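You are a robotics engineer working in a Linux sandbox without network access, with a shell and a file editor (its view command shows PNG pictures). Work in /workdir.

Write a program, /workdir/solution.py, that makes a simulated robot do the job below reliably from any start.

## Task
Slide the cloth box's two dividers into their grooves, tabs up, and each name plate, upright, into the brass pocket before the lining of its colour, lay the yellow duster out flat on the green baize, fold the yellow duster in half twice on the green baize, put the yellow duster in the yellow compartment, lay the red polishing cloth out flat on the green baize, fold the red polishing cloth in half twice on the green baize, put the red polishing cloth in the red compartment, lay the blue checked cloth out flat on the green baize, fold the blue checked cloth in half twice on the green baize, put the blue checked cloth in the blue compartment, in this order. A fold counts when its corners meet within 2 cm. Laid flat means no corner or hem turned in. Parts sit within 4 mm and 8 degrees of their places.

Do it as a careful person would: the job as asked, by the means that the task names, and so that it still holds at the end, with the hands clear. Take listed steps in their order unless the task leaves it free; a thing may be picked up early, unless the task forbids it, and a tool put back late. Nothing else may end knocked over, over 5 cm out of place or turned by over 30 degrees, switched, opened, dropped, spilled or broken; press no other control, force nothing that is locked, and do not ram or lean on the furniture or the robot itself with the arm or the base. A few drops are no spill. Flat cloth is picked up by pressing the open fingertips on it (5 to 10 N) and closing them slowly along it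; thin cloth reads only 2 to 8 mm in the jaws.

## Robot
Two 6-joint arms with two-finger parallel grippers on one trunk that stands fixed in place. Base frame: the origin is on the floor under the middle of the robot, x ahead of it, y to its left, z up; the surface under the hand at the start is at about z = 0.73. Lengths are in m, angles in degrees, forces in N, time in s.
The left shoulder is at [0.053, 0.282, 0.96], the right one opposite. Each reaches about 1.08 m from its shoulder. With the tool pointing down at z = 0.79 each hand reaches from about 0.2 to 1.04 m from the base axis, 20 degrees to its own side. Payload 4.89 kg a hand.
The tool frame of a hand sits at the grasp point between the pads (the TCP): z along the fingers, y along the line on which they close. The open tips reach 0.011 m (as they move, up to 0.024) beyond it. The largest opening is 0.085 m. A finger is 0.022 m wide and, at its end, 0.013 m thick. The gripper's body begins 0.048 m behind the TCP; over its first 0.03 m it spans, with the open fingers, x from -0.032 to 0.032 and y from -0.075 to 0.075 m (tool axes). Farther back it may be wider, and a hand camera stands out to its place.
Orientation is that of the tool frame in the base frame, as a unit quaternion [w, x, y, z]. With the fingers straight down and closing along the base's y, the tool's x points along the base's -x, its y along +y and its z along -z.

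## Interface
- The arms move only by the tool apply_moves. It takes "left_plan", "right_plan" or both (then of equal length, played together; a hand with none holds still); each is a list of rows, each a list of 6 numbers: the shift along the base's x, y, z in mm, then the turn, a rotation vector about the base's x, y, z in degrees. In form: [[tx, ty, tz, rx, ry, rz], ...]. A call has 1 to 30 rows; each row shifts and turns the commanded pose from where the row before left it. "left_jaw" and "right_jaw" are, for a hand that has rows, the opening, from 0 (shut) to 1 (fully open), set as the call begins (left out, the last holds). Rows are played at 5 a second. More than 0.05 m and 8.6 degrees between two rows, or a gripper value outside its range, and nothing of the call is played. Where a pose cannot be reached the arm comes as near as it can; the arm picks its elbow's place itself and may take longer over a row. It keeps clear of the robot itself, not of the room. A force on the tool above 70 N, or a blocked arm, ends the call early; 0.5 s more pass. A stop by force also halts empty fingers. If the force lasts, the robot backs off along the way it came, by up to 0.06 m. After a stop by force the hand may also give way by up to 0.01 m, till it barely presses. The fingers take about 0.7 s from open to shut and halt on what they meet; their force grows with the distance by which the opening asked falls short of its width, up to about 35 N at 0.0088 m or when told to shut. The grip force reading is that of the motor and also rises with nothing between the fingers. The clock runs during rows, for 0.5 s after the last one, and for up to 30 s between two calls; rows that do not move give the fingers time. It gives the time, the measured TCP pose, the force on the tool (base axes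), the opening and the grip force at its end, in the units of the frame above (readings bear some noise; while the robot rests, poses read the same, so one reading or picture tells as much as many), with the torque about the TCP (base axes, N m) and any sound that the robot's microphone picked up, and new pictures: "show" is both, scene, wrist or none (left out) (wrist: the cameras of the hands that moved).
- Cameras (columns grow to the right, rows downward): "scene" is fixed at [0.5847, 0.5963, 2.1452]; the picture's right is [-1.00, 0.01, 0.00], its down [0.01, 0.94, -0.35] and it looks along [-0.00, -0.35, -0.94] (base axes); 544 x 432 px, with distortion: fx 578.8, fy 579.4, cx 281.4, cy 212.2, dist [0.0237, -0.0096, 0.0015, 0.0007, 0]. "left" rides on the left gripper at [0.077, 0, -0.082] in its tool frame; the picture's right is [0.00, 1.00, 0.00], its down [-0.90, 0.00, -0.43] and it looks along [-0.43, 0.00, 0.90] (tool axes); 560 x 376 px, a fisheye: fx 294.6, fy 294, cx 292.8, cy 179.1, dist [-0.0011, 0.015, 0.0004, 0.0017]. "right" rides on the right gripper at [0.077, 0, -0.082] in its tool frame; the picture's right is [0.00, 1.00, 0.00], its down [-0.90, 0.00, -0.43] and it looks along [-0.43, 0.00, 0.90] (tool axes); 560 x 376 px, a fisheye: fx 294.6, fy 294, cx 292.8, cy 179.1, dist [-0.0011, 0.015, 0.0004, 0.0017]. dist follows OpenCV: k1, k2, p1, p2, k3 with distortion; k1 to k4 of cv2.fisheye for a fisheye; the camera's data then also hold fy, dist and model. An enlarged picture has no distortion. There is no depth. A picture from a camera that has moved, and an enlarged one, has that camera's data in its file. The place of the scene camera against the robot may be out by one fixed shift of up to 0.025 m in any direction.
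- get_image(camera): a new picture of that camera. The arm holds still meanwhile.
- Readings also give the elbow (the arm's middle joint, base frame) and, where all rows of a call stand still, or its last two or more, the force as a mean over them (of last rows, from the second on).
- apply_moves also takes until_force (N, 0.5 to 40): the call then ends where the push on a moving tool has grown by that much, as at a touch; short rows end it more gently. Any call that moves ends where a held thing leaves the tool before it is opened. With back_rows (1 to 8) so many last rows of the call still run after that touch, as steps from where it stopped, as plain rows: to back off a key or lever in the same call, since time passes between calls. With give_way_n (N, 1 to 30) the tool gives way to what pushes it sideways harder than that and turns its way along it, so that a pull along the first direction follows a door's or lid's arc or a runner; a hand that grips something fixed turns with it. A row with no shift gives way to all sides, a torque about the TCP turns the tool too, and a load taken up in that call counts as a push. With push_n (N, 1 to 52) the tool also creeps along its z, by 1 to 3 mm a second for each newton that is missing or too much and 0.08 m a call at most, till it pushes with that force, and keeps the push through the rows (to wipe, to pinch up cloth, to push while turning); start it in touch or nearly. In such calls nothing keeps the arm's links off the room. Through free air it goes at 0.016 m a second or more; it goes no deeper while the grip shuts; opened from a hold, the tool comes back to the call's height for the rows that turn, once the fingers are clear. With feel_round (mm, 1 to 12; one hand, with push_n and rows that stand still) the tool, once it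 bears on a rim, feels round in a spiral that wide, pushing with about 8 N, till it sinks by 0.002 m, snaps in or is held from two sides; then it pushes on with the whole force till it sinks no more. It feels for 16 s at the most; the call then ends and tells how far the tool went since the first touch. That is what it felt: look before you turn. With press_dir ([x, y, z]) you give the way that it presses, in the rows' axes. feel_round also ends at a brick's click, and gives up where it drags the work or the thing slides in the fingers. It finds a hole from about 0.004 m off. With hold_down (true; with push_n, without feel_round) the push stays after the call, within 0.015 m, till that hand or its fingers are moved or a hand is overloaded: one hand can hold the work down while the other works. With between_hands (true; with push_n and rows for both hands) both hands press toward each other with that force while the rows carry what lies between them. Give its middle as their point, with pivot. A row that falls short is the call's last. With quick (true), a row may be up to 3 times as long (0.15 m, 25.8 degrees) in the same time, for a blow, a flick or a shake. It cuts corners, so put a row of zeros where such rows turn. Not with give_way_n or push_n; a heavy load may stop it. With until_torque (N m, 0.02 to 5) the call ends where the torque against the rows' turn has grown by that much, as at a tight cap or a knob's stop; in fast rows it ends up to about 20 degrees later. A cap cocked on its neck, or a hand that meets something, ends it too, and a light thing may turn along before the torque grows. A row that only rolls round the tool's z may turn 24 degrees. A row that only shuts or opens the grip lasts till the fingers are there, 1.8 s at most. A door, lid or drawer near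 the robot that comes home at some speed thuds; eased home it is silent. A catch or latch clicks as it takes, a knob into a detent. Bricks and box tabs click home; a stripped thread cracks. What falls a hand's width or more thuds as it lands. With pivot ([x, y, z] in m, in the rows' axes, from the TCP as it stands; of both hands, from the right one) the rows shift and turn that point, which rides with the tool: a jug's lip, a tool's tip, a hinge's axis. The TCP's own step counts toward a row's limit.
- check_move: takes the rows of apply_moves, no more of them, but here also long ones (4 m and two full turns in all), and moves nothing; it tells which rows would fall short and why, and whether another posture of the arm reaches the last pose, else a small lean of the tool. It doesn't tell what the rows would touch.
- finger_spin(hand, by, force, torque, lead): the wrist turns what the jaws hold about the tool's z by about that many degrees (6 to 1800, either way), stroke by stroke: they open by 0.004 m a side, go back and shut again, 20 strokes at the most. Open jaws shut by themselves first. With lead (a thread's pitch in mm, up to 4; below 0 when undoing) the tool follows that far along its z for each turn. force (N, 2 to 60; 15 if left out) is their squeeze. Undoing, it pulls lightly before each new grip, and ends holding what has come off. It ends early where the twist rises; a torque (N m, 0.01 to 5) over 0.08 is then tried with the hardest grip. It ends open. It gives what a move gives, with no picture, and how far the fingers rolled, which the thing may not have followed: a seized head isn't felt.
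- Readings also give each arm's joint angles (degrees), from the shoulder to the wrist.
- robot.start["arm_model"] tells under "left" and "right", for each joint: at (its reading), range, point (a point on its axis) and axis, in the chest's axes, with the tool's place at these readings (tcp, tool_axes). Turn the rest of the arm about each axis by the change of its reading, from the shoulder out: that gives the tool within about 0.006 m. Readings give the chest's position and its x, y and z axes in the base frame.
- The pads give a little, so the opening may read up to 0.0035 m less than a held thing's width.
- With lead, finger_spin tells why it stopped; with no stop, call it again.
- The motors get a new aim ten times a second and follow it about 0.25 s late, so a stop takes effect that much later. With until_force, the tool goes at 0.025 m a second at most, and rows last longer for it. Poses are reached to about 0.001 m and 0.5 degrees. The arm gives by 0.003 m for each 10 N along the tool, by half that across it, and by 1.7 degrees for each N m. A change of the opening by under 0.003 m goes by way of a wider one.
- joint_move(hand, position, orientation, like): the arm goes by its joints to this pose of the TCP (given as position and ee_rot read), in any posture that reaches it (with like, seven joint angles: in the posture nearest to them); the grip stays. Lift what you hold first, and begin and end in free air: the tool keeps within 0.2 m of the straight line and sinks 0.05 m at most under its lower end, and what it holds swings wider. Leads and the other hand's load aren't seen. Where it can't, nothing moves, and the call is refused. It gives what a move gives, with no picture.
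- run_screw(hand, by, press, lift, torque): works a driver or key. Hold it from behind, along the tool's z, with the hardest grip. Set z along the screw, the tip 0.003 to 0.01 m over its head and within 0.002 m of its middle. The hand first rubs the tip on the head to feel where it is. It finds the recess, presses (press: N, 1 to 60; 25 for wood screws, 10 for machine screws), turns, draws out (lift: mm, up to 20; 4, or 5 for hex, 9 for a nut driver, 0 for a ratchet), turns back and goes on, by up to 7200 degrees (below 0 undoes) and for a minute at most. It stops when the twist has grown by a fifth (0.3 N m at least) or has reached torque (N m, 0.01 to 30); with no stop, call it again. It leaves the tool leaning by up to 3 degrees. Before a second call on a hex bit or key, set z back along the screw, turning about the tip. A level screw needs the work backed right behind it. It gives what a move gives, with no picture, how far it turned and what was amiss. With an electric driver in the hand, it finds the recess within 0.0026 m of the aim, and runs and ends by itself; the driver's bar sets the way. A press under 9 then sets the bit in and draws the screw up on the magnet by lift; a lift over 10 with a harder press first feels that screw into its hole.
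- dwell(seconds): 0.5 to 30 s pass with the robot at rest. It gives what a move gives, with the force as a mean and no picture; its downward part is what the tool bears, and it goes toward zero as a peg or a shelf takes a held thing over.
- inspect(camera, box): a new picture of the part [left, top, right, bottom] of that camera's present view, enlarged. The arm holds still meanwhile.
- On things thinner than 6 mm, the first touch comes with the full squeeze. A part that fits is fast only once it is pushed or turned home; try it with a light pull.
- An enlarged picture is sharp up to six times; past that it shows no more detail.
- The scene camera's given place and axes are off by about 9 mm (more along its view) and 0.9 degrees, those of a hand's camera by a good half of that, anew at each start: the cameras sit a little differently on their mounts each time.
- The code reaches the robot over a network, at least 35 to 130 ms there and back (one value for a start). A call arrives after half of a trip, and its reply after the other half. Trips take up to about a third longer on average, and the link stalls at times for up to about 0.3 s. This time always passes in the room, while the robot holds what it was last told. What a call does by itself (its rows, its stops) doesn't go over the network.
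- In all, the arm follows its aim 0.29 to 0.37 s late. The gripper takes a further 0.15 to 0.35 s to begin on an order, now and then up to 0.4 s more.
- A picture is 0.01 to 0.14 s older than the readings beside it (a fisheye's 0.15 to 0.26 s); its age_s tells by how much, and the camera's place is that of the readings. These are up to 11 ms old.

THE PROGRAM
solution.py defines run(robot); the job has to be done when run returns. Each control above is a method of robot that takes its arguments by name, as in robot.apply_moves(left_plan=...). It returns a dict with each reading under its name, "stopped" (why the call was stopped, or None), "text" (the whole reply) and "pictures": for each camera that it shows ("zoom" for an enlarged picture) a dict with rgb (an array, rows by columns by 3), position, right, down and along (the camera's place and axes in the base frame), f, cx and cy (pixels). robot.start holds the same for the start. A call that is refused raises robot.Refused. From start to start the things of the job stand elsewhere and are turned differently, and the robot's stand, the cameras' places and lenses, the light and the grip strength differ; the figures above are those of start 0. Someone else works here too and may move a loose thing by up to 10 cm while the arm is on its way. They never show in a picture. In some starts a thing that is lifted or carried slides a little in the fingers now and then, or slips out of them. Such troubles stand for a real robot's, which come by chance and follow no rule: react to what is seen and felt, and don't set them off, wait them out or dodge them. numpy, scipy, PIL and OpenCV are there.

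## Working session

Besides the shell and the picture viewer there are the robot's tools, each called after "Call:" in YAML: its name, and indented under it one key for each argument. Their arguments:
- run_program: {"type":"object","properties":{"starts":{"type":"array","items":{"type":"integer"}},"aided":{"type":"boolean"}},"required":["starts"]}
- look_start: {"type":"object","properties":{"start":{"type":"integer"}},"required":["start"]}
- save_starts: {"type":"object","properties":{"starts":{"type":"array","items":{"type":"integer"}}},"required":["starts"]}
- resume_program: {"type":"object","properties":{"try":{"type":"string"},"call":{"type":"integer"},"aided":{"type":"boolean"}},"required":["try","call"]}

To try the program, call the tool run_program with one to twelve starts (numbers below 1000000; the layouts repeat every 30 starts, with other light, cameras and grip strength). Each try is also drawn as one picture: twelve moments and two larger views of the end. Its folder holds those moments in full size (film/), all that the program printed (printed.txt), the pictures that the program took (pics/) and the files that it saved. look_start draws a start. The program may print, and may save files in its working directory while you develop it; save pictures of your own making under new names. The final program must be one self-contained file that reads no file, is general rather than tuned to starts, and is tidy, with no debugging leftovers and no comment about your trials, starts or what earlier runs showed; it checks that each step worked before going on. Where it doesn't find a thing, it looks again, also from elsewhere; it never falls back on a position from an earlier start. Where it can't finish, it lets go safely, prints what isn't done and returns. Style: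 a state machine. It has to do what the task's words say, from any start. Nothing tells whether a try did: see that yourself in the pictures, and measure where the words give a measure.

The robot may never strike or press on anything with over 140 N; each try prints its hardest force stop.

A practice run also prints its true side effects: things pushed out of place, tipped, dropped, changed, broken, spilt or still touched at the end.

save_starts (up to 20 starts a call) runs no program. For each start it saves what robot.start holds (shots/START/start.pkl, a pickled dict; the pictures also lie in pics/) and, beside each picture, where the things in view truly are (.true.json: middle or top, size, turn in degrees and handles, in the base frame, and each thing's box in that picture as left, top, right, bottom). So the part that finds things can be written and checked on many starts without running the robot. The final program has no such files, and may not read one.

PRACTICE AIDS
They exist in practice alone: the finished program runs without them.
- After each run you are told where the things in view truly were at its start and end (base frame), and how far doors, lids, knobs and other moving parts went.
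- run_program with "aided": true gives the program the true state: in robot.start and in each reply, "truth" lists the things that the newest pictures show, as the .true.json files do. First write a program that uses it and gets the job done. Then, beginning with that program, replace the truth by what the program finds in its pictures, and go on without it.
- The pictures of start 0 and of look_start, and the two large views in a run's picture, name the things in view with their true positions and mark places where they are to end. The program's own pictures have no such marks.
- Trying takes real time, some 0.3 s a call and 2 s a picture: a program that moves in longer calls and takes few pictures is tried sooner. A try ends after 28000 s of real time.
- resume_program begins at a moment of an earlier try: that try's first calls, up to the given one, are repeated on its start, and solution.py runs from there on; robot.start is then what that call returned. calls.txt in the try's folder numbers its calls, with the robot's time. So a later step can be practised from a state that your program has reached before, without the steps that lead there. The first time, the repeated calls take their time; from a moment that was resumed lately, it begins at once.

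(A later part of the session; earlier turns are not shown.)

View /workdir/v/a.png

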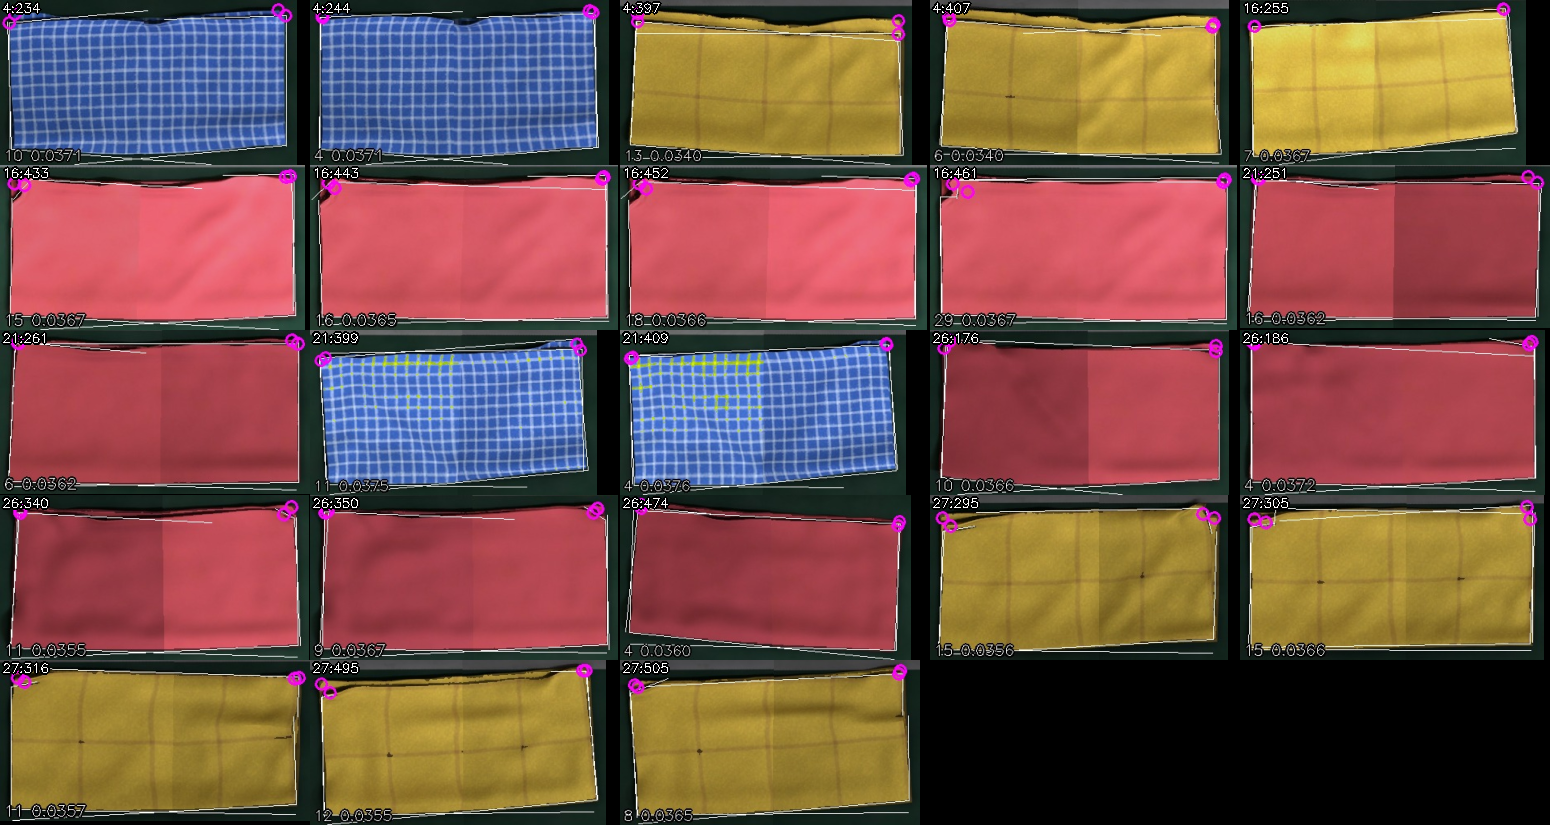

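```bash
cd /workdir; wc -l src/*.py exp/*.py; cat src/a_geometry.py
```

```text
   410 src/a_geometry.py
   297 src/b_robot.py
   205 src/c_table.py
   429 src/d_things.py
   159 src/e_outline.py
   254 src/f_pair.py
   222 src/g_cloth.py
   152 src/h_fold.py
   192 src/z_job.py
   123 exp/cl.py
    61 exp/cm.py
    13 exp/common.py
     5 exp/e1.py
    46 exp/e10.py
    15 exp/e11.py
    52 exp/e12.py
    79 exp/e13.py
    80 exp/e14.py
   128 exp/e15.py
    72 exp/e16.py
    35 exp/e17.py
    34 exp/e18.py
    29 exp/e19.py
    16 exp/e2.py
    28 exp/e20.py
    20 exp/e3.py
    17 exp/e4.py
    13 exp/e5.py
    13 exp/e6.py
    22 exp/e7.py
    35 exp/e8.py
    73 exp/e9.py
  3329 total
from collections import namedtuple
from contextlib import suppress
from enum import Enum, auto
from functools import lru_cache
from itertools import combinations, product, takewhile
from math import atan2, cos, degrees, hypot, radians, sin

import cv2
import numpy as np
from scipy.optimize import least_squares
from scipy.spatial.transform import Rotation

HANDS = ("left", "right")
OTHER = {"left": "right", "right": "left"}
SIDE = {"left": 1.0, "right": -1.0}
UP = np.array([0.0, 0.0, 1.0])
GAMMA = 2.2


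class Trouble(Exception):
    """A step did not work and cannot go on as planned."""


class Astray(Trouble):
    """A thing is not where it was looked for."""


# ---------------------------------------------------------------- geometry

def unit(v):
    return np.asarray(v, float) / max(hypot(*v), 1e-12)


def cross(a, b):
    return np.array([a[1] * b[2] - a[2] * b[1], a[2] * b[0] - a[0] * b[2], a[0] * b[1] - a[1] * b[0]])


def at(xy, z):
    return np.array([xy[0], xy[1], z], float)


def heading(v):
    return degrees(atan2(v[1], v[0]))


def toward(angle):
    return np.array([cos(radians(angle)), sin(radians(angle))])


def wrap(angle, period=360.0):
    return (angle + period / 2) % period - period / 2


def across(v):
    return np.array([-v[1], v[0]])


def turn(vector):
    """The matrix of a rotation vector in degrees."""
    return cv2.Rodrigues(np.radians(np.asarray(vector, float)))[0]


def turn_between(a, b):
    """The rotation vector, in degrees about the base axes, that takes a to b."""
    return np.degrees(cv2.Rodrigues(b @ a.T)[0][:, 0])


def pointing(yaw=0.0, lean=0.0, azimuth=0.0):
    """Tool axes: fingers down, turned by yaw, then leaned so that they point toward azimuth."""
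    axis = -across(toward(azimuth))
    return turn(at(axis, 0) * lean) @ turn(UP * yaw) @ np.diag([-1.0, 1.0, -1.0])


class Pose:
    """A rigid placement: axes as the columns of r, origin p."""

    def __init__(self, p, r=None):
        self.p = np.array(p, float)
        self.r = np.eye(3) if r is None else np.array(r, float)

    @staticmethod
    def flat(x, y, z, yaw):
        return Pose([x, y, z], turn(UP * yaw))

    def __call__(self, points):
        return np.asarray(points, float) @ self.r.T + self.p

    def __mul__(self, other):
        return Pose(self(other.p), self.r @ other.r)

    def inverse(self):
        return Pose(-self.r.T @ self.p, self.r.T)

    def shifted(self, by):
        return Pose(self.p + np.asarray(by, float), self.r)

    def nudged(self, six):
        """Shifted (mm) and turned (degrees) along and about its own axes."""
        return self * Pose(np.asarray(six[:3]) / 1000, turn(six[3:]))

    @property
    def yaw(self):
        return heading(self.r[:, 0])


def rectangle(half_x, half_y, z=0.0, middle=(0.0, 0.0)):
    """Corners, counter-clockwise."""
    return np.array([[middle[0] + a * half_x, middle[1] + b * half_y, z]
                     for a, b in ((1, 1), (-1, 1), (-1, -1), (1, -1))])


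def scatter(points):
    """The greatest distance between two of these points."""
    return max(np.linalg.norm(a - b) for a, b in combinations(points, 2))


def sides(corners):
    return [(corners[k], corners[(k + 1) % len(corners)]) for k in range(len(corners))]


# ---------------------------------------------------------------- pictures

def sample(image, pixels):
    """Bilinear samples of an image at an array of (column, row) positions."""
    shape = pixels.shape[:-1]
    flat = np.ascontiguousarray(pixels, np.float32).reshape(-1, 2)
    count = len(flat)
    flat = np.vstack([flat, np.zeros((-count % 1024, 2), np.float32)]).reshape(-1, 1024, 2)
    out = cv2.remap(image, flat, None, cv2.INTER_LINEAR, borderMode=cv2.BORDER_CONSTANT)
    return out.reshape((-1,) + image.shape[2:])[:count].reshape(shape + image.shape[2:])


def balanced(rgb, gain):
    """A picture with its colours scaled by gain; what is burnt out stays white."""
    glare = np.clip((rgb.min(axis=-1, keepdims=True) - 215.0) / 35, 0, 1)
    return (rgb * (gain + glare * (1 - gain))).astype(np.float32)


class View:
    """A picture with its camera.

    mount corrects the camera's given place and gain its colours; grip is the pose and the
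    opening of the hand that carries it.
    """

    def __init__(self, camera, picture, mount=np.zeros(6), gain=1.0, grip=None):
        self.camera, self.grip = camera, grip
        self.rgb = balanced(picture["rgb"], gain)
        self.size = np.array(self.rgb.shape[1::-1])
        axes = np.column_stack([picture["right"], picture["down"], picture["along"]])
        self.given = Pose(picture["position"], Rotation.from_matrix(axes).as_matrix())
        self.focal = np.array([picture["f"], picture.get("fy", picture["f"])])
        self.centre = np.array([picture["cx"], picture["cy"]]) - 0.5
        self.model = picture.get("model")
        self.dist = picture.get("dist")
        self.pose = self.given.nudged(mount)
        self.grain = max(1.0, self.focal[0] / 600)

    def project(self, points, pose=None):
        c = (pose or self.pose).inverse()(points)
        if self.model == "fisheye":
            r = np.maximum(np.hypot(c[..., 0], c[..., 1]), 1e-9)
            angle = np.arctan2(r, c[..., 2])
            xy = c[..., :2] * (self._bent(np.minimum(angle, 1.5)) / r)[..., None]
        else:
            xy = c[..., :2] / np.maximum(c[..., 2:], 1e-3)
            if self.model:
                xy = self._distorted(np.clip(xy, -1.5, 1.5))
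        return xy * self.focal + self.centre

    def _bent(self, angle):
        return angle * (1 + sum(k * angle ** (2 * n + 2) for n, k in enumerate(self.dist)))

    def _distorted(self, xy):
        k1, k2, p1, p2, k3 = self.dist
        x, y = xy[..., 0], xy[..., 1]
        s = x * x + y * y
        g = 1 + s * (k1 + s * (k2 + s * k3))
        return np.stack([x * g + 2 * p1 * x * y + p2 * (s + 2 * x * x),
                         y * g + p1 * (s + 2 * y * y) + 2 * p2 * x * y], -1)

    def rays(self, pixels):
        seen = (np.asarray(pixels, float) - self.centre) / self.focal
        if self.model == "fisheye":
            r = np.maximum(np.linalg.norm(seen, axis=-1, keepdims=True), 1e-9)
            angle = r.copy()
            for _ in range(6):
                angle -= (self._bent(angle) - r) * angle / self._bent(angle)
            d = np.concatenate([seen / r * np.sin(angle), np.cos(angle)], -1)
        else:
            xy = seen.copy()
            for _ in range(6 if self.model else 0):
                xy -= self._distorted(xy) - seen
            d = np.concatenate([xy, np.ones_like(xy[..., :1])], -1)
            d /= np.linalg.norm(d, axis=-1, keepdims=True)
        return d @ self.pose.r.T

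    def on_level(self, pixels, z):
        """Where the pixels' rays meet the level plane at z."""
        d = self.rays(pixels)
        return self.pose.p + d * ((z - self.pose.p[2]) / np.minimum(d[..., 2:], -1e-6))

    def shows(self, pixels, margin=1.0):
        return np.all((pixels >= margin) & (pixels <= self.size - 1 - margin), axis=-1)

    def sees(self, points):
        """Which points are in the picture and not behind the hand's own fingers."""
        shown = self.shows(self.project(points), 2)
        if self.grip is None:
            return shown
        pose, opening = self.grip
        eye = pose.inverse()(self.pose.p)
        way = pose.inverse()(points) - eye
        front, back = (eye + way * (x - eye[0]) / np.minimum(way[..., :1], -1e-6) for x in (0.02, -0.014))
        between_pads = np.abs(back[..., 1]) < opening / 2 - 0.005
        beside = np.abs(front[..., 1]) > opening / 2 + np.where(front[..., 2] > -0.008, 0.02, 0.036)
        return shown & ((between_pads | beside) & (front[..., 2] > -0.03) | (front[..., 2] > tip_reach(opening) - 0.002))

    def colours(self, points):
        """The colours seen at points of the room; black where they are out of the picture."""
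        pixels = self.project(points)
        return sample(self.rgb, pixels) * self.shows(pixels)[..., None]


class Plan:
    """A grid of square cells on a level plane; rows run along x and columns along y."""

    def __init__(self, low, high, z, cell):
        self.low, self.cell = np.array(low, float), cell
        self.shape = tuple(np.round((np.array(high) - self.low) / cell).astype(int))
        rows, columns = np.indices(self.shape)
        self.points = np.dstack([self.low[0] + rows * cell, self.low[1] + columns * cell,
                                 np.full(self.shape, float(z))])

    def place(self, pixels):
        return self.low + np.asarray(pixels, float)[..., ::-1] * self.cell

    def pixel(self, points):
        return ((np.asarray(points, float)[..., :2] - self.low) / self.cell)[..., ::-1]

    def region(self, polygon):
        mask = np.zeros(self.shape, np.uint8)
        cv2.fillPoly(mask, [np.round(self.pixel(polygon) * 16).astype(np.int32)], 1, shift=4)
        return mask > 0


def hue_saturation_value(rgb):
    hsv = cv2.cvtColor(np.ascontiguousarray(rgb, np.float32).reshape(-1, 1, 3) / 255, cv2.COLOR_RGB2HSV)
    return [hsv[..., k].reshape(rgb.shape[:-1]) for k in range(3)]


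# Middle of the hue, its spread, and the least saturation.
HUES = {"green": (143, 38, 0.26), "yellow": (45, 12, 0.58), "red": (356, 11, 0.50),
        "blue": (221, 22, 0.22), "oak": (34, 10, 0.24), "mahogany": (14, 11, 0.22)}


def coloured(rgb, colour):
    """Which of the samples have the named colour; "pale" is the table top or a label."""
    hue, saturation, value = hue_saturation_value(rgb)
    if colour == "pale":
        return (saturation < 0.33) & (value > 0.27)
    middle, spread, least = HUES[colour]
    return (np.abs(wrap(hue - middle)) < spread) & (saturation > least) & (value > 0.08)


def biggest_patch(mask):
    count, labels, stats, _ = cv2.connectedComponentsWithStats(mask.astype(np.uint8))
    if count < 2:
        return np.zeros(mask.shape, bool)
    return labels == 1 + np.argmax(stats[1:, cv2.CC_STAT_AREA])


def without_specks(mask, least):
    _, labels, stats, _ = cv2.connectedComponentsWithStats(mask.astype(np.uint8))
    return (labels > 0) & (stats[labels, cv2.CC_STAT_AREA] >= least)


def morph(mask, how, size):
    disc = cv2.getStructuringElement(cv2.MORPH_ELLIPSE, (size, size))
    return cv2.morphologyEx(mask.astype(np.uint8), how, disc) > 0


Edge = namedtuple("Edge", "a b test hull", defaults=[None])
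Fit = namedtuple("Fit", "numbers place found expected")


def between(left, right):
    """An edge test for two named colours."""
    return lambda a, b: coloured(a, left) & coloured(b, right)


def silhouette(half_x, half_y, low, high, test):
    """The edges that can bound the picture of a cuboid; test takes the colours inside and outside of it."""
    foot, top = (rectangle(half_x, half_y, z) for z in (low, high))
    return [Edge(*ends, test, np.vstack([foot, top]))
            for pair in sides(foot) + sides(top) + list(zip(foot, top)) for ends in (pair, pair[::-1])]


def trace_edge(view, a, b, reach, test, spacing=4.0):
    """Find the edge that is expected from a to b, at most reach pixels to either side.

    test(colours on the left, colours on the right) tells where a step is of the right
    kind, left and right as seen in the picture when going from a to b. Gives a row (share
    along the edge, pixel, normal) for each find, and the number of places that were in view.
    """
    coarse = view.project(a + np.linspace(0, 1, 9)[:, None] * (b - a))
    count = int(np.clip(np.linalg.norm(np.diff(coarse, axis=0), axis=1).sum() / spacing, 3, 80))
    share = (np.arange(count) + 0.5) / count
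    points = a + share[:, None] * (b - a)
    pixels = view.project(points)
    along = view.project(points + 1e-3 * (b - a)) - pixels
    along /= np.maximum(np.linalg.norm(along, axis=1, keepdims=True), 1e-9)
    normal = np.column_stack([-along[:, 1], along[:, 0]])
    offsets = np.arange(-np.ceil(reach) - 3.5, np.ceil(reach) + 3.6, 0.5)
    lines = pixels[:, None] + offsets[:, None] * normal[:, None]
    profile = sum(sample(view.rgb, lines + k * along[:, None]) for k in (-1.0, 0.0, 1.0)) / 3
    inner = np.arange(7, len(offsets) - 7)
    before, after = profile[:, inner - 6], profile[:, inner + 6]
    step = np.linalg.norm(profile[:, inner + 2] - profile[:, inner - 2], axis=-1)
    fitting = test(before, after) & view.shows(lines[:, inner - 7], 2) & view.shows(lines[:, inner + 7], 2)
    best = np.argmax(step * fitting, axis=1)
    k = np.arange(count)
    in_view = view.sees(points)
    good = fitting[k, best] & (step[k, best] > 10) & in_view
    left, right = before[k, best] ** GAMMA, after[k, best] ** GAMMA
    window = profile[k[:, None], inner[best][:, None] + np.arange(-5, 6)] ** GAMMA
    blend = np.einsum("nkc,nc->nk", window - left[:, None], right - left)
    blend /= np.maximum(np.sum((right - left) ** 2, axis=1), 1.0)[:, None]
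    where = offsets[inner[best]] + 0.5 * (5.5 - np.clip(blend, 0, 1).sum(axis=1))
    return np.column_stack([share, pixels + where[:, None] * normal, normal])[good], in_view.sum()


def trace_edges(view, edges, place, reach):
    """Trace the edges of a thing at a place, reach metres to either side; each row begins with its edge's index."""
    finds, expected = [np.zeros((0, 6))], np.zeros(len(edges))
    eye = place.inverse()(view.pose.p)
    for index, (a, b, test, hull) in enumerate(edges):
        if hull is None or np.max((hull - eye) @ cross(a - eye, b - eye)) < 1e-12:
            width = reach * view.focal[0] / np.linalg.norm((a + b) / 2 - eye)
            rows, expected[index] = trace_edge(view, place(a), place(b), max(width, 1.5), test)
            finds.append(np.column_stack([np.full(len(rows), index), rows]))
    return np.vstack(finds), expected


def fit_edges(views, edges, place, sigma, reaches, camera=lambda numbers, view: view.pose):
    """Fit numbers so that a thing's edges lie on those in the pictures.

    place(numbers) is the thing's pose and camera(numbers, view) that of a view; the numbers
    begin at zero and may stray by about sigma; reaches are the search widths of the passes.
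    """
    sigma = np.array(sigma, float)
    scaled = np.zeros(len(sigma))
    ends = np.array([edge[:2] for edge in edges])

    def misses(trial, finds):
        out = []
        for view, rows in zip(views, finds):
            a, b = ends[rows[:, 0].astype(int)].transpose(1, 0, 2)
            seen = view.project(place(trial * sigma)(a + rows[:, 1:2] * (b - a)), camera(trial * sigma, view))
            out.append(np.sum((seen - rows[:, 2:4]) * rows[:, 4:6], axis=1) / view.grain)
        return np.concatenate(out + [0.4 * trial])

    for reach in reaches:
        finds, expected = zip(*(trace_edges(view, edges, place(scaled * sigma), reach) for view in views))
        for loss, scale in (("soft_l1", 0.4), ("cauchy", 0.6)):
            scaled = least_squares(misses, scaled, loss=loss, f_scale=scale, max_nfev=20, args=(finds,)).x
        for view in views:
            view.pose = camera(scaled * sigma, view)
    indices = np.vstack(finds)[:, 0].astype(int)
    found = np.bincount(indices, np.abs(misses(scaled, finds)[:len(indices)]) < 1.0, len(edges))
    dbg_fit(views, edges, place(scaled * sigma), finds)  #DBG
    return Fit(scaled * sigma, place(scaled * sigma), found, sum(expected))


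def agreement(views, marks, place):
    """How well the views show a thing at a place; its marks are pairs of a colour test and points in its own frame."""
    def share(test, points):
        passed = np.concatenate([test(view.colours(points))[view.sees(points)] for view in views])
        return passed.sum() / max(len(passed), 1)

    return np.mean([share(test, place(points)) for test, points in marks])


def search(views, marks, low, high, level, free):
    """The upright place between low and high where a thing's marks agree best with the views, and how well.

    Each mark's points are of one height; free(plan) tells where the thing's middle may be.
    """
    cell = 0.004
    radius = int(max(np.abs(points[:, :2]).sum(1).max() for _, points in marks) / cell) + 1
    maps = []
    for test, points in marks:
        plan = Plan(np.array(low) - radius * cell, np.array(high) + radius * cell, level + points[0, 2], cell)
        seen = [view.sees(plan.points) for view in views]
        agreed = sum(test(view.colours(plan.points)) & mask for view, mask in zip(views, seen))
        maps.append((agreed / np.maximum(sum(seen), 1)).astype(np.float32))
    allowed = free(plan)[radius:-radius, radius:-radius]
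    rows, columns = allowed.shape

    def best_at(yaw):
        total = np.zeros((rows, columns), np.float32)
        for (_, points), share in zip(marks, maps):
            for row, column in np.round(Pose.flat(0, 0, 0, yaw)(points)[:, :2] / cell).astype(int) + radius:
                total += share[row:row + rows, column:column + columns] / len(points)
        _, score, _, pixel = cv2.minMaxLoc(cv2.blur(total, (2, 2), anchor=(0, 0)) * allowed)
        return score / len(marks), yaw, plan.place(np.array(pixel) + radius + 0.5)

    _, yaw, _ = max((best_at(yaw) for yaw in range(0, 360, 4)), key=lambda entry: entry[0])
    score, yaw, middle = max((best_at(yaw + more) for more in range(-3, 4)), key=lambda entry: entry[0])
    return Pose.flat(*middle, level, yaw), score
```

```bash
cd /workdir; cat src/b_robot.py src/c_table.py
```

```text
# ---------------------------------------------------------------- the arms

WIDEST = 0.085
CAMERA = np.array([0.077, 0.0, -0.082])
HAND_BALLS = np.array([[0, 0.03, 0.005, 0.02], [0, -0.03, 0.005, 0.02], [0, 0.04, -0.04, 0.027],
                       [0, -0.04, -0.04, 0.027], [0, 0.03, -0.075, 0.036], [0, -0.03, -0.075, 0.036],
                       [0.082, 0, -0.092, 0.028], [-0.045, 0, -0.11, 0.024], [0, 0, -0.115, 0.045],
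                       [0, 0, -0.16, 0.046], [0, 0, -0.2, 0.05], [0, 0, -0.26, 0.05]])
CHAIN = np.vstack([np.linspace(a, b, n) for a, b, n in zip(np.eye(4), np.eye(4)[1:], (4, 5, 11))])


def tip_reach(opening):
    """How far the fingertips stand beyond the TCP at this opening."""
    return np.sqrt(0.057 ** 2 - (opening / 2 - 0.005) ** 2) - 0.0325


@lru_cache(maxsize=64)
def hand_points(opening):
    """Points on the outside of the fingers, the gripper's body and the camera, in the tool's frame."""
    tip, half = tip_reach(opening), opening / 2
    profile = np.array([[half, tip], [half + 0.013, tip], [half + 0.015, tip - 0.033],
                        [half + 0.036, tip - 0.052], [0.066 + 0.1 * opening, -0.075]])
    line = np.vstack([np.linspace(a, b, n, endpoint=False) for a, b, n in zip(profile, profile[1:], (2, 4, 3, 6))])
    fingers = [(x * (1 + 12 * (tip - z)), side * y, z) for x in (-0.011, 0, 0.011) for side in (-1, 1) for y, z in line]
    palm = product((-0.036, 0, 0.036), (-0.024, -0.008, 0.008, 0.024), (-0.049,))
    camera = product((0.055, 0.07, 0.085, 0.104), (-0.024, -0.008, 0.008, 0.024), (-0.07,))
    return np.array([*fingers, *palm, *camera])


def tips_at(point, r, opening):
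    """The pose that has the middle of the fingertips over point, and their lowest edge at its height."""
    lowest = 0.011 * abs(r[2, 0]) + (opening / 2 + 0.013) * abs(r[2, 1])
    return Pose(np.asarray(point) - tip_reach(opening) * r[:, 2] + lowest * UP, r)


def swing_and_twist(r):
    """Split tool axes into a lean (rotation vector, degrees) and a yaw before it."""
    axis = cross(-UP, r[:, 2])
    lean = unit(axis) * degrees(atan2(hypot(*axis), -r[2, 2]))
    return lean, heading(-(turn(-lean) @ r)[:, 0])


class Arm:
    """What one arm can reach, worked out from the robot's own model of it."""

    def __init__(self, model, chest):
        points = np.array(model["point"]) + chest
        pitch = np.array(model["axis"][1])
        tcp = np.array(model["tcp"]) + chest

        def in_plane(v):
            return np.linalg.norm(v - pitch * (v @ pitch))

        self.base = points[0]
        self.offset = (points[5] - points[0]) @ pitch
        self.upper, self.fore = in_plane(points[3] - points[1]), in_plane(points[4] - points[3])
        self.crank = in_plane(points[6] - points[5] - np.array(model["axis"][6])
                              * ((points[6] - points[5]) @ model["axis"][6]))
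        self.hand_length = abs((tcp - points[5]) @ model["axis"][6])

    def wrist(self, pose):
        return pose.p - self.hand_length * pose.r[:, 2]

    def heading(self, pose):
        out = (self.wrist(pose) - self.base)[:2]
        return heading(out) - degrees(np.arcsin(self.offset / max(hypot(*out), abs(self.offset))))

    def links(self, pose):
        """The axis of the arm's bending joints, that of the wrist's middle one, and the forearm's end."""
        pitch = at(across(toward(self.heading(pose))), 0)
        crank = unit(cross(pose.r[:, 2], pitch))
        return pitch, crank, self.wrist(pose) - self.crank * crank - self.offset * pitch

    def slack(self, pose):
        """Room left before a joint's end, in metres; below zero the pose is out of reach."""
        pitch, crank, end = self.links(pose)
        length = np.linalg.norm(end - self.base)
        roll = np.degrees(np.arccos(np.clip(-pose.r[:, 0] @ crank, -1, 1)))
        return min(self.upper + self.fore - 0.012 - length, length - 0.17, (168 - roll) / 500,
                   (0.9 - abs(pose.r[:, 2] @ pitch)) / 4)

    def balls(self, pose):
        """Balls (x, y, z, radius) that fill the hand and the forearm."""
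        pitch, crank, end = self.links(pose)
        length = np.linalg.norm(end - self.base)
        along = (end - self.base) / length
        run = (length ** 2 + self.upper ** 2 - self.fore ** 2) / (2 * length)
        elbow = self.base + run * along + np.sqrt(max(self.upper ** 2 - run ** 2, 0)) * cross(along, pitch)
        joints = [self.wrist(pose), end + self.offset * pitch, end, elbow]
        chain = CHAIN @ joints
        return np.vstack([np.column_stack([pose(HAND_BALLS[:, :3]), HAND_BALLS[:, 3]]),
                          np.column_stack([chain, np.full(len(chain), 0.055)])])

    def yaw(self, pose):
        """The tool's yaw, counted so that equal steps of it do not cross the wrist's stop."""
        ahead = self.heading(pose)
        return ahead + wrap(swing_and_twist(pose.r)[1] - ahead)

    def between(self, a, b, steps):
        """Poses from a to b, both included, in equal steps."""
        ends = [np.r_[pose.p, swing_and_twist(pose.r)[0], self.yaw(pose)] for pose in (a, b)]
        return [Pose(n[:3], turn(n[3:6]) @ pointing(n[6])) for n in np.linspace(*ends, steps + 1)]


class Body:
    """The robot: moves by poses, and takes pictures with corrected cameras."""

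    def __init__(self, robot):
        self.robot = robot
        self.readings = robot.start
        chest = np.array(robot.start["chest position"])
        self.arms = {hand: Arm(robot.start["arm_model"][hand], chest) for hand in HANDS}
        self.mounts = {camera: np.zeros(6) for camera in HANDS + ("scene",)}
        self.gains = {camera: np.ones(3) for camera in self.mounts}
        self.jaws = {hand: WIDEST for hand in HANDS}
        self.obstacles = {}
        self.wall = np.inf

    def pose(self, hand):
        w, x, y, z = self.readings[hand + "_ee_rot"]
        return Pose(self.readings[hand + "_position"], Rotation.from_quat([x, y, z, w]).as_matrix())

    def opening(self, hand):
        return self.readings[hand + "_opening"]

    def is_at(self, hand, pose, distance=0.015, angle=5.0):
        here = self.pose(hand)
        return np.linalg.norm(here.p - pose.p) < distance and np.linalg.norm(turn_between(here.r, pose.r)) < angle

    def force(self, hand):
        return np.array(self.readings.get(hand + "_mean force", self.readings[hand + "_contact_force"]))

    def reaches(self, hand, pose):
        """Whether an arm can take this pose and stay off the wall behind the table."""
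        arm = self.arms[hand]
        if arm.slack(pose) <= 0:
            return False
        return pose.p[0] < self.wall - 0.25 or np.max(arm.balls(pose) @ [1, 0, 0, 1]) < self.wall

    def passable(self, paths):
        """Whether the robot itself finds these paths in reach, from where its hands are."""
        rows = self.rows_along(paths, 0.5, 60.0)
        try:
            reply = self.robot.check_move(**{hand + "_plan": np.array(r[:30]).tolist() for hand, r in rows.items()})
        except self.robot.Refused:
            return False
        dbg("check", reply["text"][:150])  #DBG
        return "every row is in reach" in reply["text"]

    def clearance(self, poses):
        """The gap between the two arms at these poses."""
        a, b = (self.arms[hand].balls(poses[hand]) for hand in HANDS)
        return np.min(np.linalg.norm(a[:, None, :3] - b[:, :3], axis=2) - a[:, None, 3] - b[:, 3])

    def room(self, pose, opening, without=()):
        """The gap between a hand at this pose and the nearest obstacle; these are lists of (pose, half size)."""
        points, gap = pose(hand_points(opening)), np.inf
        for name, blocks in self.obstacles.items():
            for place, half in blocks if name not in without else ():
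                if np.max(np.abs((pose.p - place.p) @ place.r) - half) < 0.14:
                    out = np.abs((points - place.p) @ place.r) - half
                    gap = min(gap, np.min(np.linalg.norm(np.maximum(out, 0), axis=1) + np.minimum(out.max(axis=1), 0)))
        return gap

    def outward(self, hand, point):
        return heading(np.asarray(point)[:2] - self.arms[hand].base[:2])

    def play(self, rows, jaws=None, **options):
        """Play rows for one hand or both; tells whether they ran to their end."""
        count = max(len(r) for r in rows.values())
        rows = {hand: list(r) + [np.zeros(6)] * (count - len(r)) for hand, r in rows.items()}
        orders = {hand + "_jaw": float(np.clip(width / WIDEST, 0, 1)) for hand, width in (jaws or {}).items()}
        self.jaws.update(jaws or {})
        for first in range(0, count, 30):
            plans = {hand + "_plan": [[float(v) for v in row] for row in r[first:first + 30]]
                     for hand, r in rows.items()}
            self.readings = self.robot.apply_moves(**plans, **orders, **options)
            orders = {}
            dbg_call(self, plans, jaws, options)  #DBG
            if self.readings["stopped"]:
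                return False
        return True

    def rows_along(self, paths, step, swing):
        """Rows that lead each hand through its poses, the hands keeping step with each other."""
        rows = {hand: [] for hand in paths}
        last = {hand: self.pose(hand) for hand in paths}
        for goals in zip(*paths.values()):
            goals = dict(zip(paths, goals))
            count = 1
            for hand, goal in goals.items():
                marks = self.arms[hand].between(last[hand], goal, 4)
                angle = 4.1 * max(np.linalg.norm(turn_between(a.r, b.r)) for a, b in zip(marks, marks[1:]))
                count = max(count, np.linalg.norm(goal.p - last[hand].p) / step, angle / swing)
            count = int(np.ceil(count))
            for hand, goal in goals.items():
                marks = self.arms[hand].between(last[hand], goal, count)
                rows[hand] += [np.r_[(b.p - a.p) * 1000, turn_between(a.r, b.r)] for a, b in zip(marks, marks[1:])]
            last = goals
        return rows

    def follow(self, paths, step=0.045, swing=8.0, jaws=None, rest=0, **options):
        """Lead hands through lists of poses; tells whether no stop came in between."""
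        rows = self.rows_along(paths, step, swing)
        dbg_goal(self, paths)  #DBG
        for hand in rows:
            rows[hand] += [np.zeros(6)] * rest
        return self.play(rows, jaws, **options)

    def travel(self, paths, **how):
        """Follow paths through free air, and make sure that the hands arrive."""
        done = self.follow(paths, **how)
        for hand, path in paths.items():
            if not (done and self.is_at(hand, path[-1])):
                raise Trouble(f"the {hand} hand did not get where it was sent")

    def hurry(self, paths, **how):
        """Travel well above the table, briskly if the hands are empty."""
        pace = {} if any(self.loaded(hand) for hand in paths) else {"step": 0.08, "swing": 17.0, "quick": True}
        self.travel(paths, **pace, **how)

    def shift(self, shifts, step=0.045, jaws=None, **options):
        """Shift hands from their commanded places."""
        count = max(1, int(np.ceil(max(np.linalg.norm(s) for s in shifts.values()) / step)))
        return self.play({hand: [np.r_[np.asarray(s) * 1000 / count, 0, 0, 0]] * count
                          for hand, s in shifts.items()}, jaws, **options)

    def stay(self, hands, rows=1, jaw=None, **options):
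        jaws = None if jaw is None else {hand: jaw for hand in hands}
        return self.play({hand: [np.zeros(6)] * rows for hand in hands}, jaws, **options)

    def press(self, hands):
        """Bear down with the fingertips on what lies just under them."""
        for _ in range(6):
            if all(self.force(hand)[2] > 3 for hand in hands):
                break
            self.stay(hands, 2, push_n=7)

    def pinch(self, hands):
        """Press the open fingertips down on cloth, and close them along it."""
        self.press(hands)
        self.stay(hands, 2, jaw=0, push_n=7)

    def sweep(self, ways, first, last):
        """Pressing down, go from one opening to another with one finger at rest; ways point to the other finger."""
        count = int(np.ceil(abs(last - first) / 0.012))
        for opening in np.linspace(first, last, count + 1)[1:]:
            rows = {hand: [np.r_[way * 500 * (last - first) / count, 0, 0, 0, 0], np.zeros(6)] for hand, way in ways.items()}
            self.play(rows, {hand: opening for hand in ways}, push_n=7)

    def drag(self, shifts):
        """Press the shut fingertips on cloth, slide it along by these shifts, and lift them off."""
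        self.press(list(shifts))
        self.shift({hand: at(shift, 0) for hand, shift in shifts.items()}, step=0.005, push_n=5)
        self.shift({hand: 0.04 * UP for hand in shifts})

    def loaded(self, hand):
        """Whether the fingers are shut on something."""
        return self.jaws[hand] == 0 and self.opening(hand) > 0.0006

    def look(self, camera, box=None):
        if box is None:
            reply = self.robot.get_image(camera=camera)
            _S["truth"] = reply.get("truth"); note_truth(reply)  #DBG
            picture = reply["pictures"][camera]
        else:
            picture = self.robot.inspect(camera=camera, box=[int(v) for v in box])["pictures"]["zoom"]
        grip = (self.pose(camera), self.opening(camera)) if camera in HANDS else None
        dbg_view(camera, picture, np.r_[self.mounts[camera], self.gains[camera]], grip)  #DBG
        return View(camera, picture, self.mounts[camera], self.gains[camera], grip)

    def zoom(self, view, points, margin=0.015):
        """An enlargement, from a camera that still has this view, of these points and a margin round them."""
        pixels = view.project(np.asarray(points)[:, None] + margin * np.vstack([np.eye(3), -np.eye(3)])).reshape(-1, 2)
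        low = np.clip(pixels.min(0), 0, view.size - 20)
        return self.look(view.camera, [*low, *np.clip(pixels.max(0), low + 19, view.size - 1)])

    def viewpoint(self, hand, target, distance, yaw=0.0, off_axis=15.0, lean=0.0, azimuth=None):
        """A pose from which the hand's camera sees target, off_axis degrees from the fingers' way."""
        sight = turn([0, -off_axis, 0]) @ UP
        away = self.outward(hand, target)
        for more in range(0, 61, 3):
            r = pointing(yaw, lean, yaw if azimuth is None else azimuth)
            r = turn(at(-across(toward(away)), 0) * more) @ r
            pose = Pose(np.asarray(target) - r @ (distance * sight + CAMERA), r)
            if self.reaches(hand, pose):
                return pose
        raise Trouble(f"the {hand} hand cannot get a view of that place")

    def stance(self, hand, point, yaw=0.0, lean=0.0, azimuth=0.0):
        """A pose with the TCP at point, leaned away from the shoulder no more than it takes."""
        away = at(-across(toward(self.outward(hand, point))), 0)
        for more in range(0, 76, 3):
            pose = Pose(point, turn(away * more) @ pointing(yaw, lean, azimuth))
            if self.reaches(hand, pose):
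                return pose
        raise Trouble(f"the {hand} hand cannot reach that place")
# ---------------------------------------------------------------- the table

BAIZE_HALF = (0.1525, 0.175)
TABLE_HALF_WIDTH = 0.52
TABLE_DEPTH = 0.54
NOMINAL_LEVEL = 0.73


def green_middle(views):
    """The middle of the baize as these views show it, or None."""
    plan = Plan((0.1, -1.0), (1.2, 1.0), NOMINAL_LEVEL, 0.004)
    green = sum(coloured(view.colours(plan.points), "green") for view in views) > 0
    rows, columns = np.nonzero(biggest_patch(morph(green, cv2.MORPH_OPEN, 5)))
    if len(rows) * plan.cell ** 2 < 0.04:
        return None
    low = plan.place([np.percentile(columns, 0.5), np.percentile(rows, 0.5)])
    high = plan.place([np.percentile(columns, 99.5), np.percentile(rows, 99.5)])
    if np.any(np.abs(high - low - 2 * np.array(BAIZE_HALF)) > 0.06):
        return None
    return (low + high) / 2


def calibrate(views, middle, level, level_sigma):
    """Fit the baize's place and the hand cameras' mounts to the baize's edges."""
    def mount(numbers, hand):
        return numbers[4:10] if hand == "left" else numbers[10:16]

    for view in views:
        view.pose = view.given
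    fit = fit_edges(views, [Edge(a, b, between("green", "pale")) for a, b in sides(rectangle(*BAIZE_HALF))],
                    lambda numbers: Pose.flat(*numbers[:4] + (*middle, level, 0)),
                    [0.03, 0.03, level_sigma, 3] + [4, 4, 4, 0.5, 0.5, 0.5] * 2, [0.03, 0.01, 0.003, 0.001],
                    lambda numbers, view: view.given.nudged(mount(numbers, view.camera)))
    dbg("calibration", fit.numbers, fit.found)  #DBG
    if np.sort(fit.found)[1] < 60:
        raise Trouble("too little of the baize's edge was seen")
    return fit.place, {hand: mount(fit.numbers, hand) for hand in HANDS}


class Table:
    """Where the baize and the table are, and the places where idle hands wait."""

    def __init__(self, body):
        self.body = body
        self.middle = self.level = self.near = None

    def at(self, x, y, height=0.0):
        """A point given from the middle of the baize."""
        return np.array([self.middle[0] + x, self.middle[1] + y, self.level + height])

    def waiting_pose(self, hand, busy=()):
        """Where a hand waits: high up on its own side, and well clear of these poses of the other one."""
        base, here, side = self.body.arms[hand].base, self.body.pose(hand), SIDE[hand]
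        spot = self.at(-0.08, 0.44 * side, 0.25)
        spot[1] = side * max(side * spot[1], abs(base[1]) + 0.08, *(side * pose.p[1] + 0.27 for pose in busy))
        way = spot[:2] - base[:2]
        pose = self.body.stance(hand, at(base[:2] + unit(way) * np.clip(hypot(*way), 0.4, 0.75), spot[2]))
        return here if here.p[2] > spot[2] - 0.03 and side * (here.p[1] - pose.p[1]) > -0.02 else pose

    def make_way(self, hand, *poses):
        """Send the other hand out of the way of one that is to take these poses."""
        self.send({OTHER[hand]: self.waiting_pose(OTHER[hand], [self.body.pose(hand), *poses])})

    def bring(self, hand, pose, jaw=None, rest=0, onward=()):
        """Send one hand to a pose, and the other out of its way there and on through more poses."""
        aside = self.waiting_pose(OTHER[hand], [self.body.pose(hand), pose, *onward])
        self.send({OTHER[hand]: aside, hand: pose}, None if jaw is None else {hand: jaw}, rest)

    def send(self, goals, jaws=None, rest=0):
        """Bring hands to these poses over the top of things. What is held stays held."""
        body = self.body
        jaws = {hand: width for hand, width in (jaws or {}).items() if not body.loaded(hand)}
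        goals = {hand: goal for hand, goal in goals.items() if hand in jaws or not body.is_at(hand, goal)}
        if not goals:
            return
        paths = {}
        for hand, goal in goals.items():
            here = body.pose(hand)
            paths[hand] = [self.raised(here), self.raised(goal), goal]
        keep = [k for k in range(2) if any(
            np.linalg.norm(path[k].p - (path[2] if k else body.pose(hand)).p) > 0.005 for hand, path in paths.items())]
        paths = {hand: [path[k] for k in keep + [2]] for hand, path in paths.items()}
        if len(paths) == 1 or body.passable(paths):
            body.hurry(paths, jaws=jaws, rest=rest)
            return
        for hand in sorted(paths, key=lambda hand: not body.passable({hand: paths[hand]})):
            body.hurry({hand: paths[hand]}, jaws={hand: jaws[hand]} if hand in jaws else None, rest=rest)

    def raised(self, pose, height=0.125):
        return Pose(at(pose.p, max(pose.p[2], self.level + height)), pose.r)

    def find_baize(self):
        body = self.body
        views = [View(camera, picture) for camera, picture in body.robot.start["pictures"].items()]
        middle = green_middle(views)
        for sideways in (0.12, 0.12, -0.2):
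            if middle is not None:
                break
            body.shift({hand: [0, sideways * SIDE[hand], 0] for hand in HANDS})
            views += [body.look(camera) for camera in HANDS + ("scene",)]
            middle = green_middle(views[-3:])
            middle = green_middle(views) if middle is None else middle
        if middle is None:
            raise Trouble("the green baize was not found")
        self.middle, self.level = middle, NOMINAL_LEVEL

    def survey(self):
        """Find the baize, calibrate both hand cameras on it, and feel the table's height."""
        body = self.body
        self.find_baize()
        views = []
        for hand in HANDS:
            poses = [body.viewpoint(hand, self.at(0, 0), distance, yaw * SIDE[hand], 17, lean)
                     for yaw, distance, lean in ((70, 0.30, 0), (0, 0.27, 14), (-70, 0.30, 0), (0, 0.37, 0))]
            self.make_way(hand, *poses)
            for pose in poses:
                self.send({hand: pose}, rest=2)
                views.append(body.look(hand))
        for hand in HANDS:
            self.balance(hand, [view for view in views if view.camera == hand])
        baize, _ = calibrate(views, self.middle, self.level, 0.02)
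        self.middle, self.level = baize.p[:2], baize.p[2]
        hand = "right" if body.reaches("right", Pose(self.at(0, -0.1, 0.1), pointing())) else "left"
        self.level = self.feel_level(hand)
        baize, mounts = calibrate(views, self.middle, self.level, 1e-6)
        self.middle = baize.p[:2]
        body.mounts.update(mounts)
        self.near = self.find_near_edge(views)
        body.wall = self.near + TABLE_DEPTH - 0.01
        dbg("table", self.middle, self.level, self.near)  #DBG
        return views

    def balance(self, camera, views):
        """Set a camera's colours, and those of its views, so that the table top beside the baize is grey."""
        points = [self.at(x, y) for x, y in product(np.linspace(-0.13, 0.13, 20), (-0.23, -0.21, 0.21, 0.23, 0.25))]
        colours = np.vstack([view.colours(points) for view in views])
        white = np.median(colours[coloured(colours, "pale")], axis=0)
        self.body.gains[camera] = white.mean() / white
        for view in views:
            view.rgb = balanced(view.rgb, self.body.gains[camera])

    def feel_level(self, hand):
        body = self.body
        spot = Pose(self.at(0, 0.1 * SIDE[hand], 0.125), pointing())
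        self.bring(hand, spot, 0.02)
        body.travel({hand: [Pose(at(spot.p, self.level + tip_reach(0.02) + 0.012), spot.r)]}, step=0.03)
        if body.shift({hand: -0.024 * UP}, step=0.003, until_force=3):
            raise Trouble("the table was not felt where it was seen")
        body.stay([hand], 3)
        level = body.pose(hand).p[2] - tip_reach(0.02)
        dbg("touch", level, body.force(hand))  #DBG
        body.shift({hand: 0.1 * UP}, jaws={hand: WIDEST})
        return level

    def find_near_edge(self, views):
        edge = Edge(at((0, 0.17), 0), at((0, -0.17), 0), lambda a, b: coloured(a, "pale") & (a.sum(-1) > 1.1 * b.sum(-1)))
        guess = Pose(self.at(-BAIZE_HALF[0] - 0.017, 0))
        return fit_edges(views, [edge], lambda numbers: guess.shifted([numbers[0], 0, 0]), [0.01], [0.008, 0.002]).place.p[0]

    @property
    def bounds(self):
        """Two opposite corners of the table top."""
        return (np.array([self.near, self.middle[1] - TABLE_HALF_WIDTH]),
                np.array([self.near + TABLE_DEPTH, self.middle[1] + TABLE_HALF_WIDTH]))

    def overview(self, ahead=0.0):
        """Four views that cover the table between them."""
        views = []
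        for sideways in (0.16, 0.4):
            self.send({hand: self.body.viewpoint(hand, self.at(ahead, sideways * SIDE[hand]), 0.48, 0, 14)
                       for hand in HANDS}, jaws={hand: WIDEST for hand in HANDS}, rest=2)
            views += [self.body.look(hand) for hand in HANDS]
        return views

    def nearest_hand(self, point):
        return min(HANDS, key=lambda hand: np.linalg.norm(self.body.arms[hand].base[:2] - point[:2]))

    def close_views(self, point, distance, apart, hand=None):
        """Two views of a point, from either side of it."""
        body, hand = self.body, hand or self.nearest_hand(point)
        views = []
        for side in sorted((-1, 1), key=lambda side: side * (point[1] - body.pose(hand).p[1])):
            pose = body.viewpoint(hand, point + [0, side * apart / 2, 0], distance, 0, 16)
            self.bring(hand, pose, WIDEST, rest=2)
            views.append(body.look(hand))
        return views

    def free(self, plan, margin=0.002, without=()):
        """The cells of a plan that no obstacle stands on."""
        mask = np.ones(plan.shape, bool)
        for name, blocks in self.body.obstacles.items():
            for place, half in blocks if name not in without else ():
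                mask &= ~plan.region(place(rectangle(*half[:2] + margin)))
        return mask

    def visible(self, view, plan):
        """The cells of a plan that a view shows, with no obstacle on or before them."""
        mask, eye, level = view.sees(plan.points), view.pose.p, plan.points[0, 0, 2]
        for blocks in self.body.obstacles.values():
            for place, half in blocks:
                corners = place(np.array(list(product(*zip(-half - 0.003, half + 0.003)))))
                if half[2] > 0.005:
                    shadow = eye + (corners - eye) * (level - eye[2]) / (corners[:, 2:] - eye[2])
                    mask &= ~plan.region(cv2.convexHull(shadow[:, :2].astype(np.float32))[:, 0])
        return mask
```

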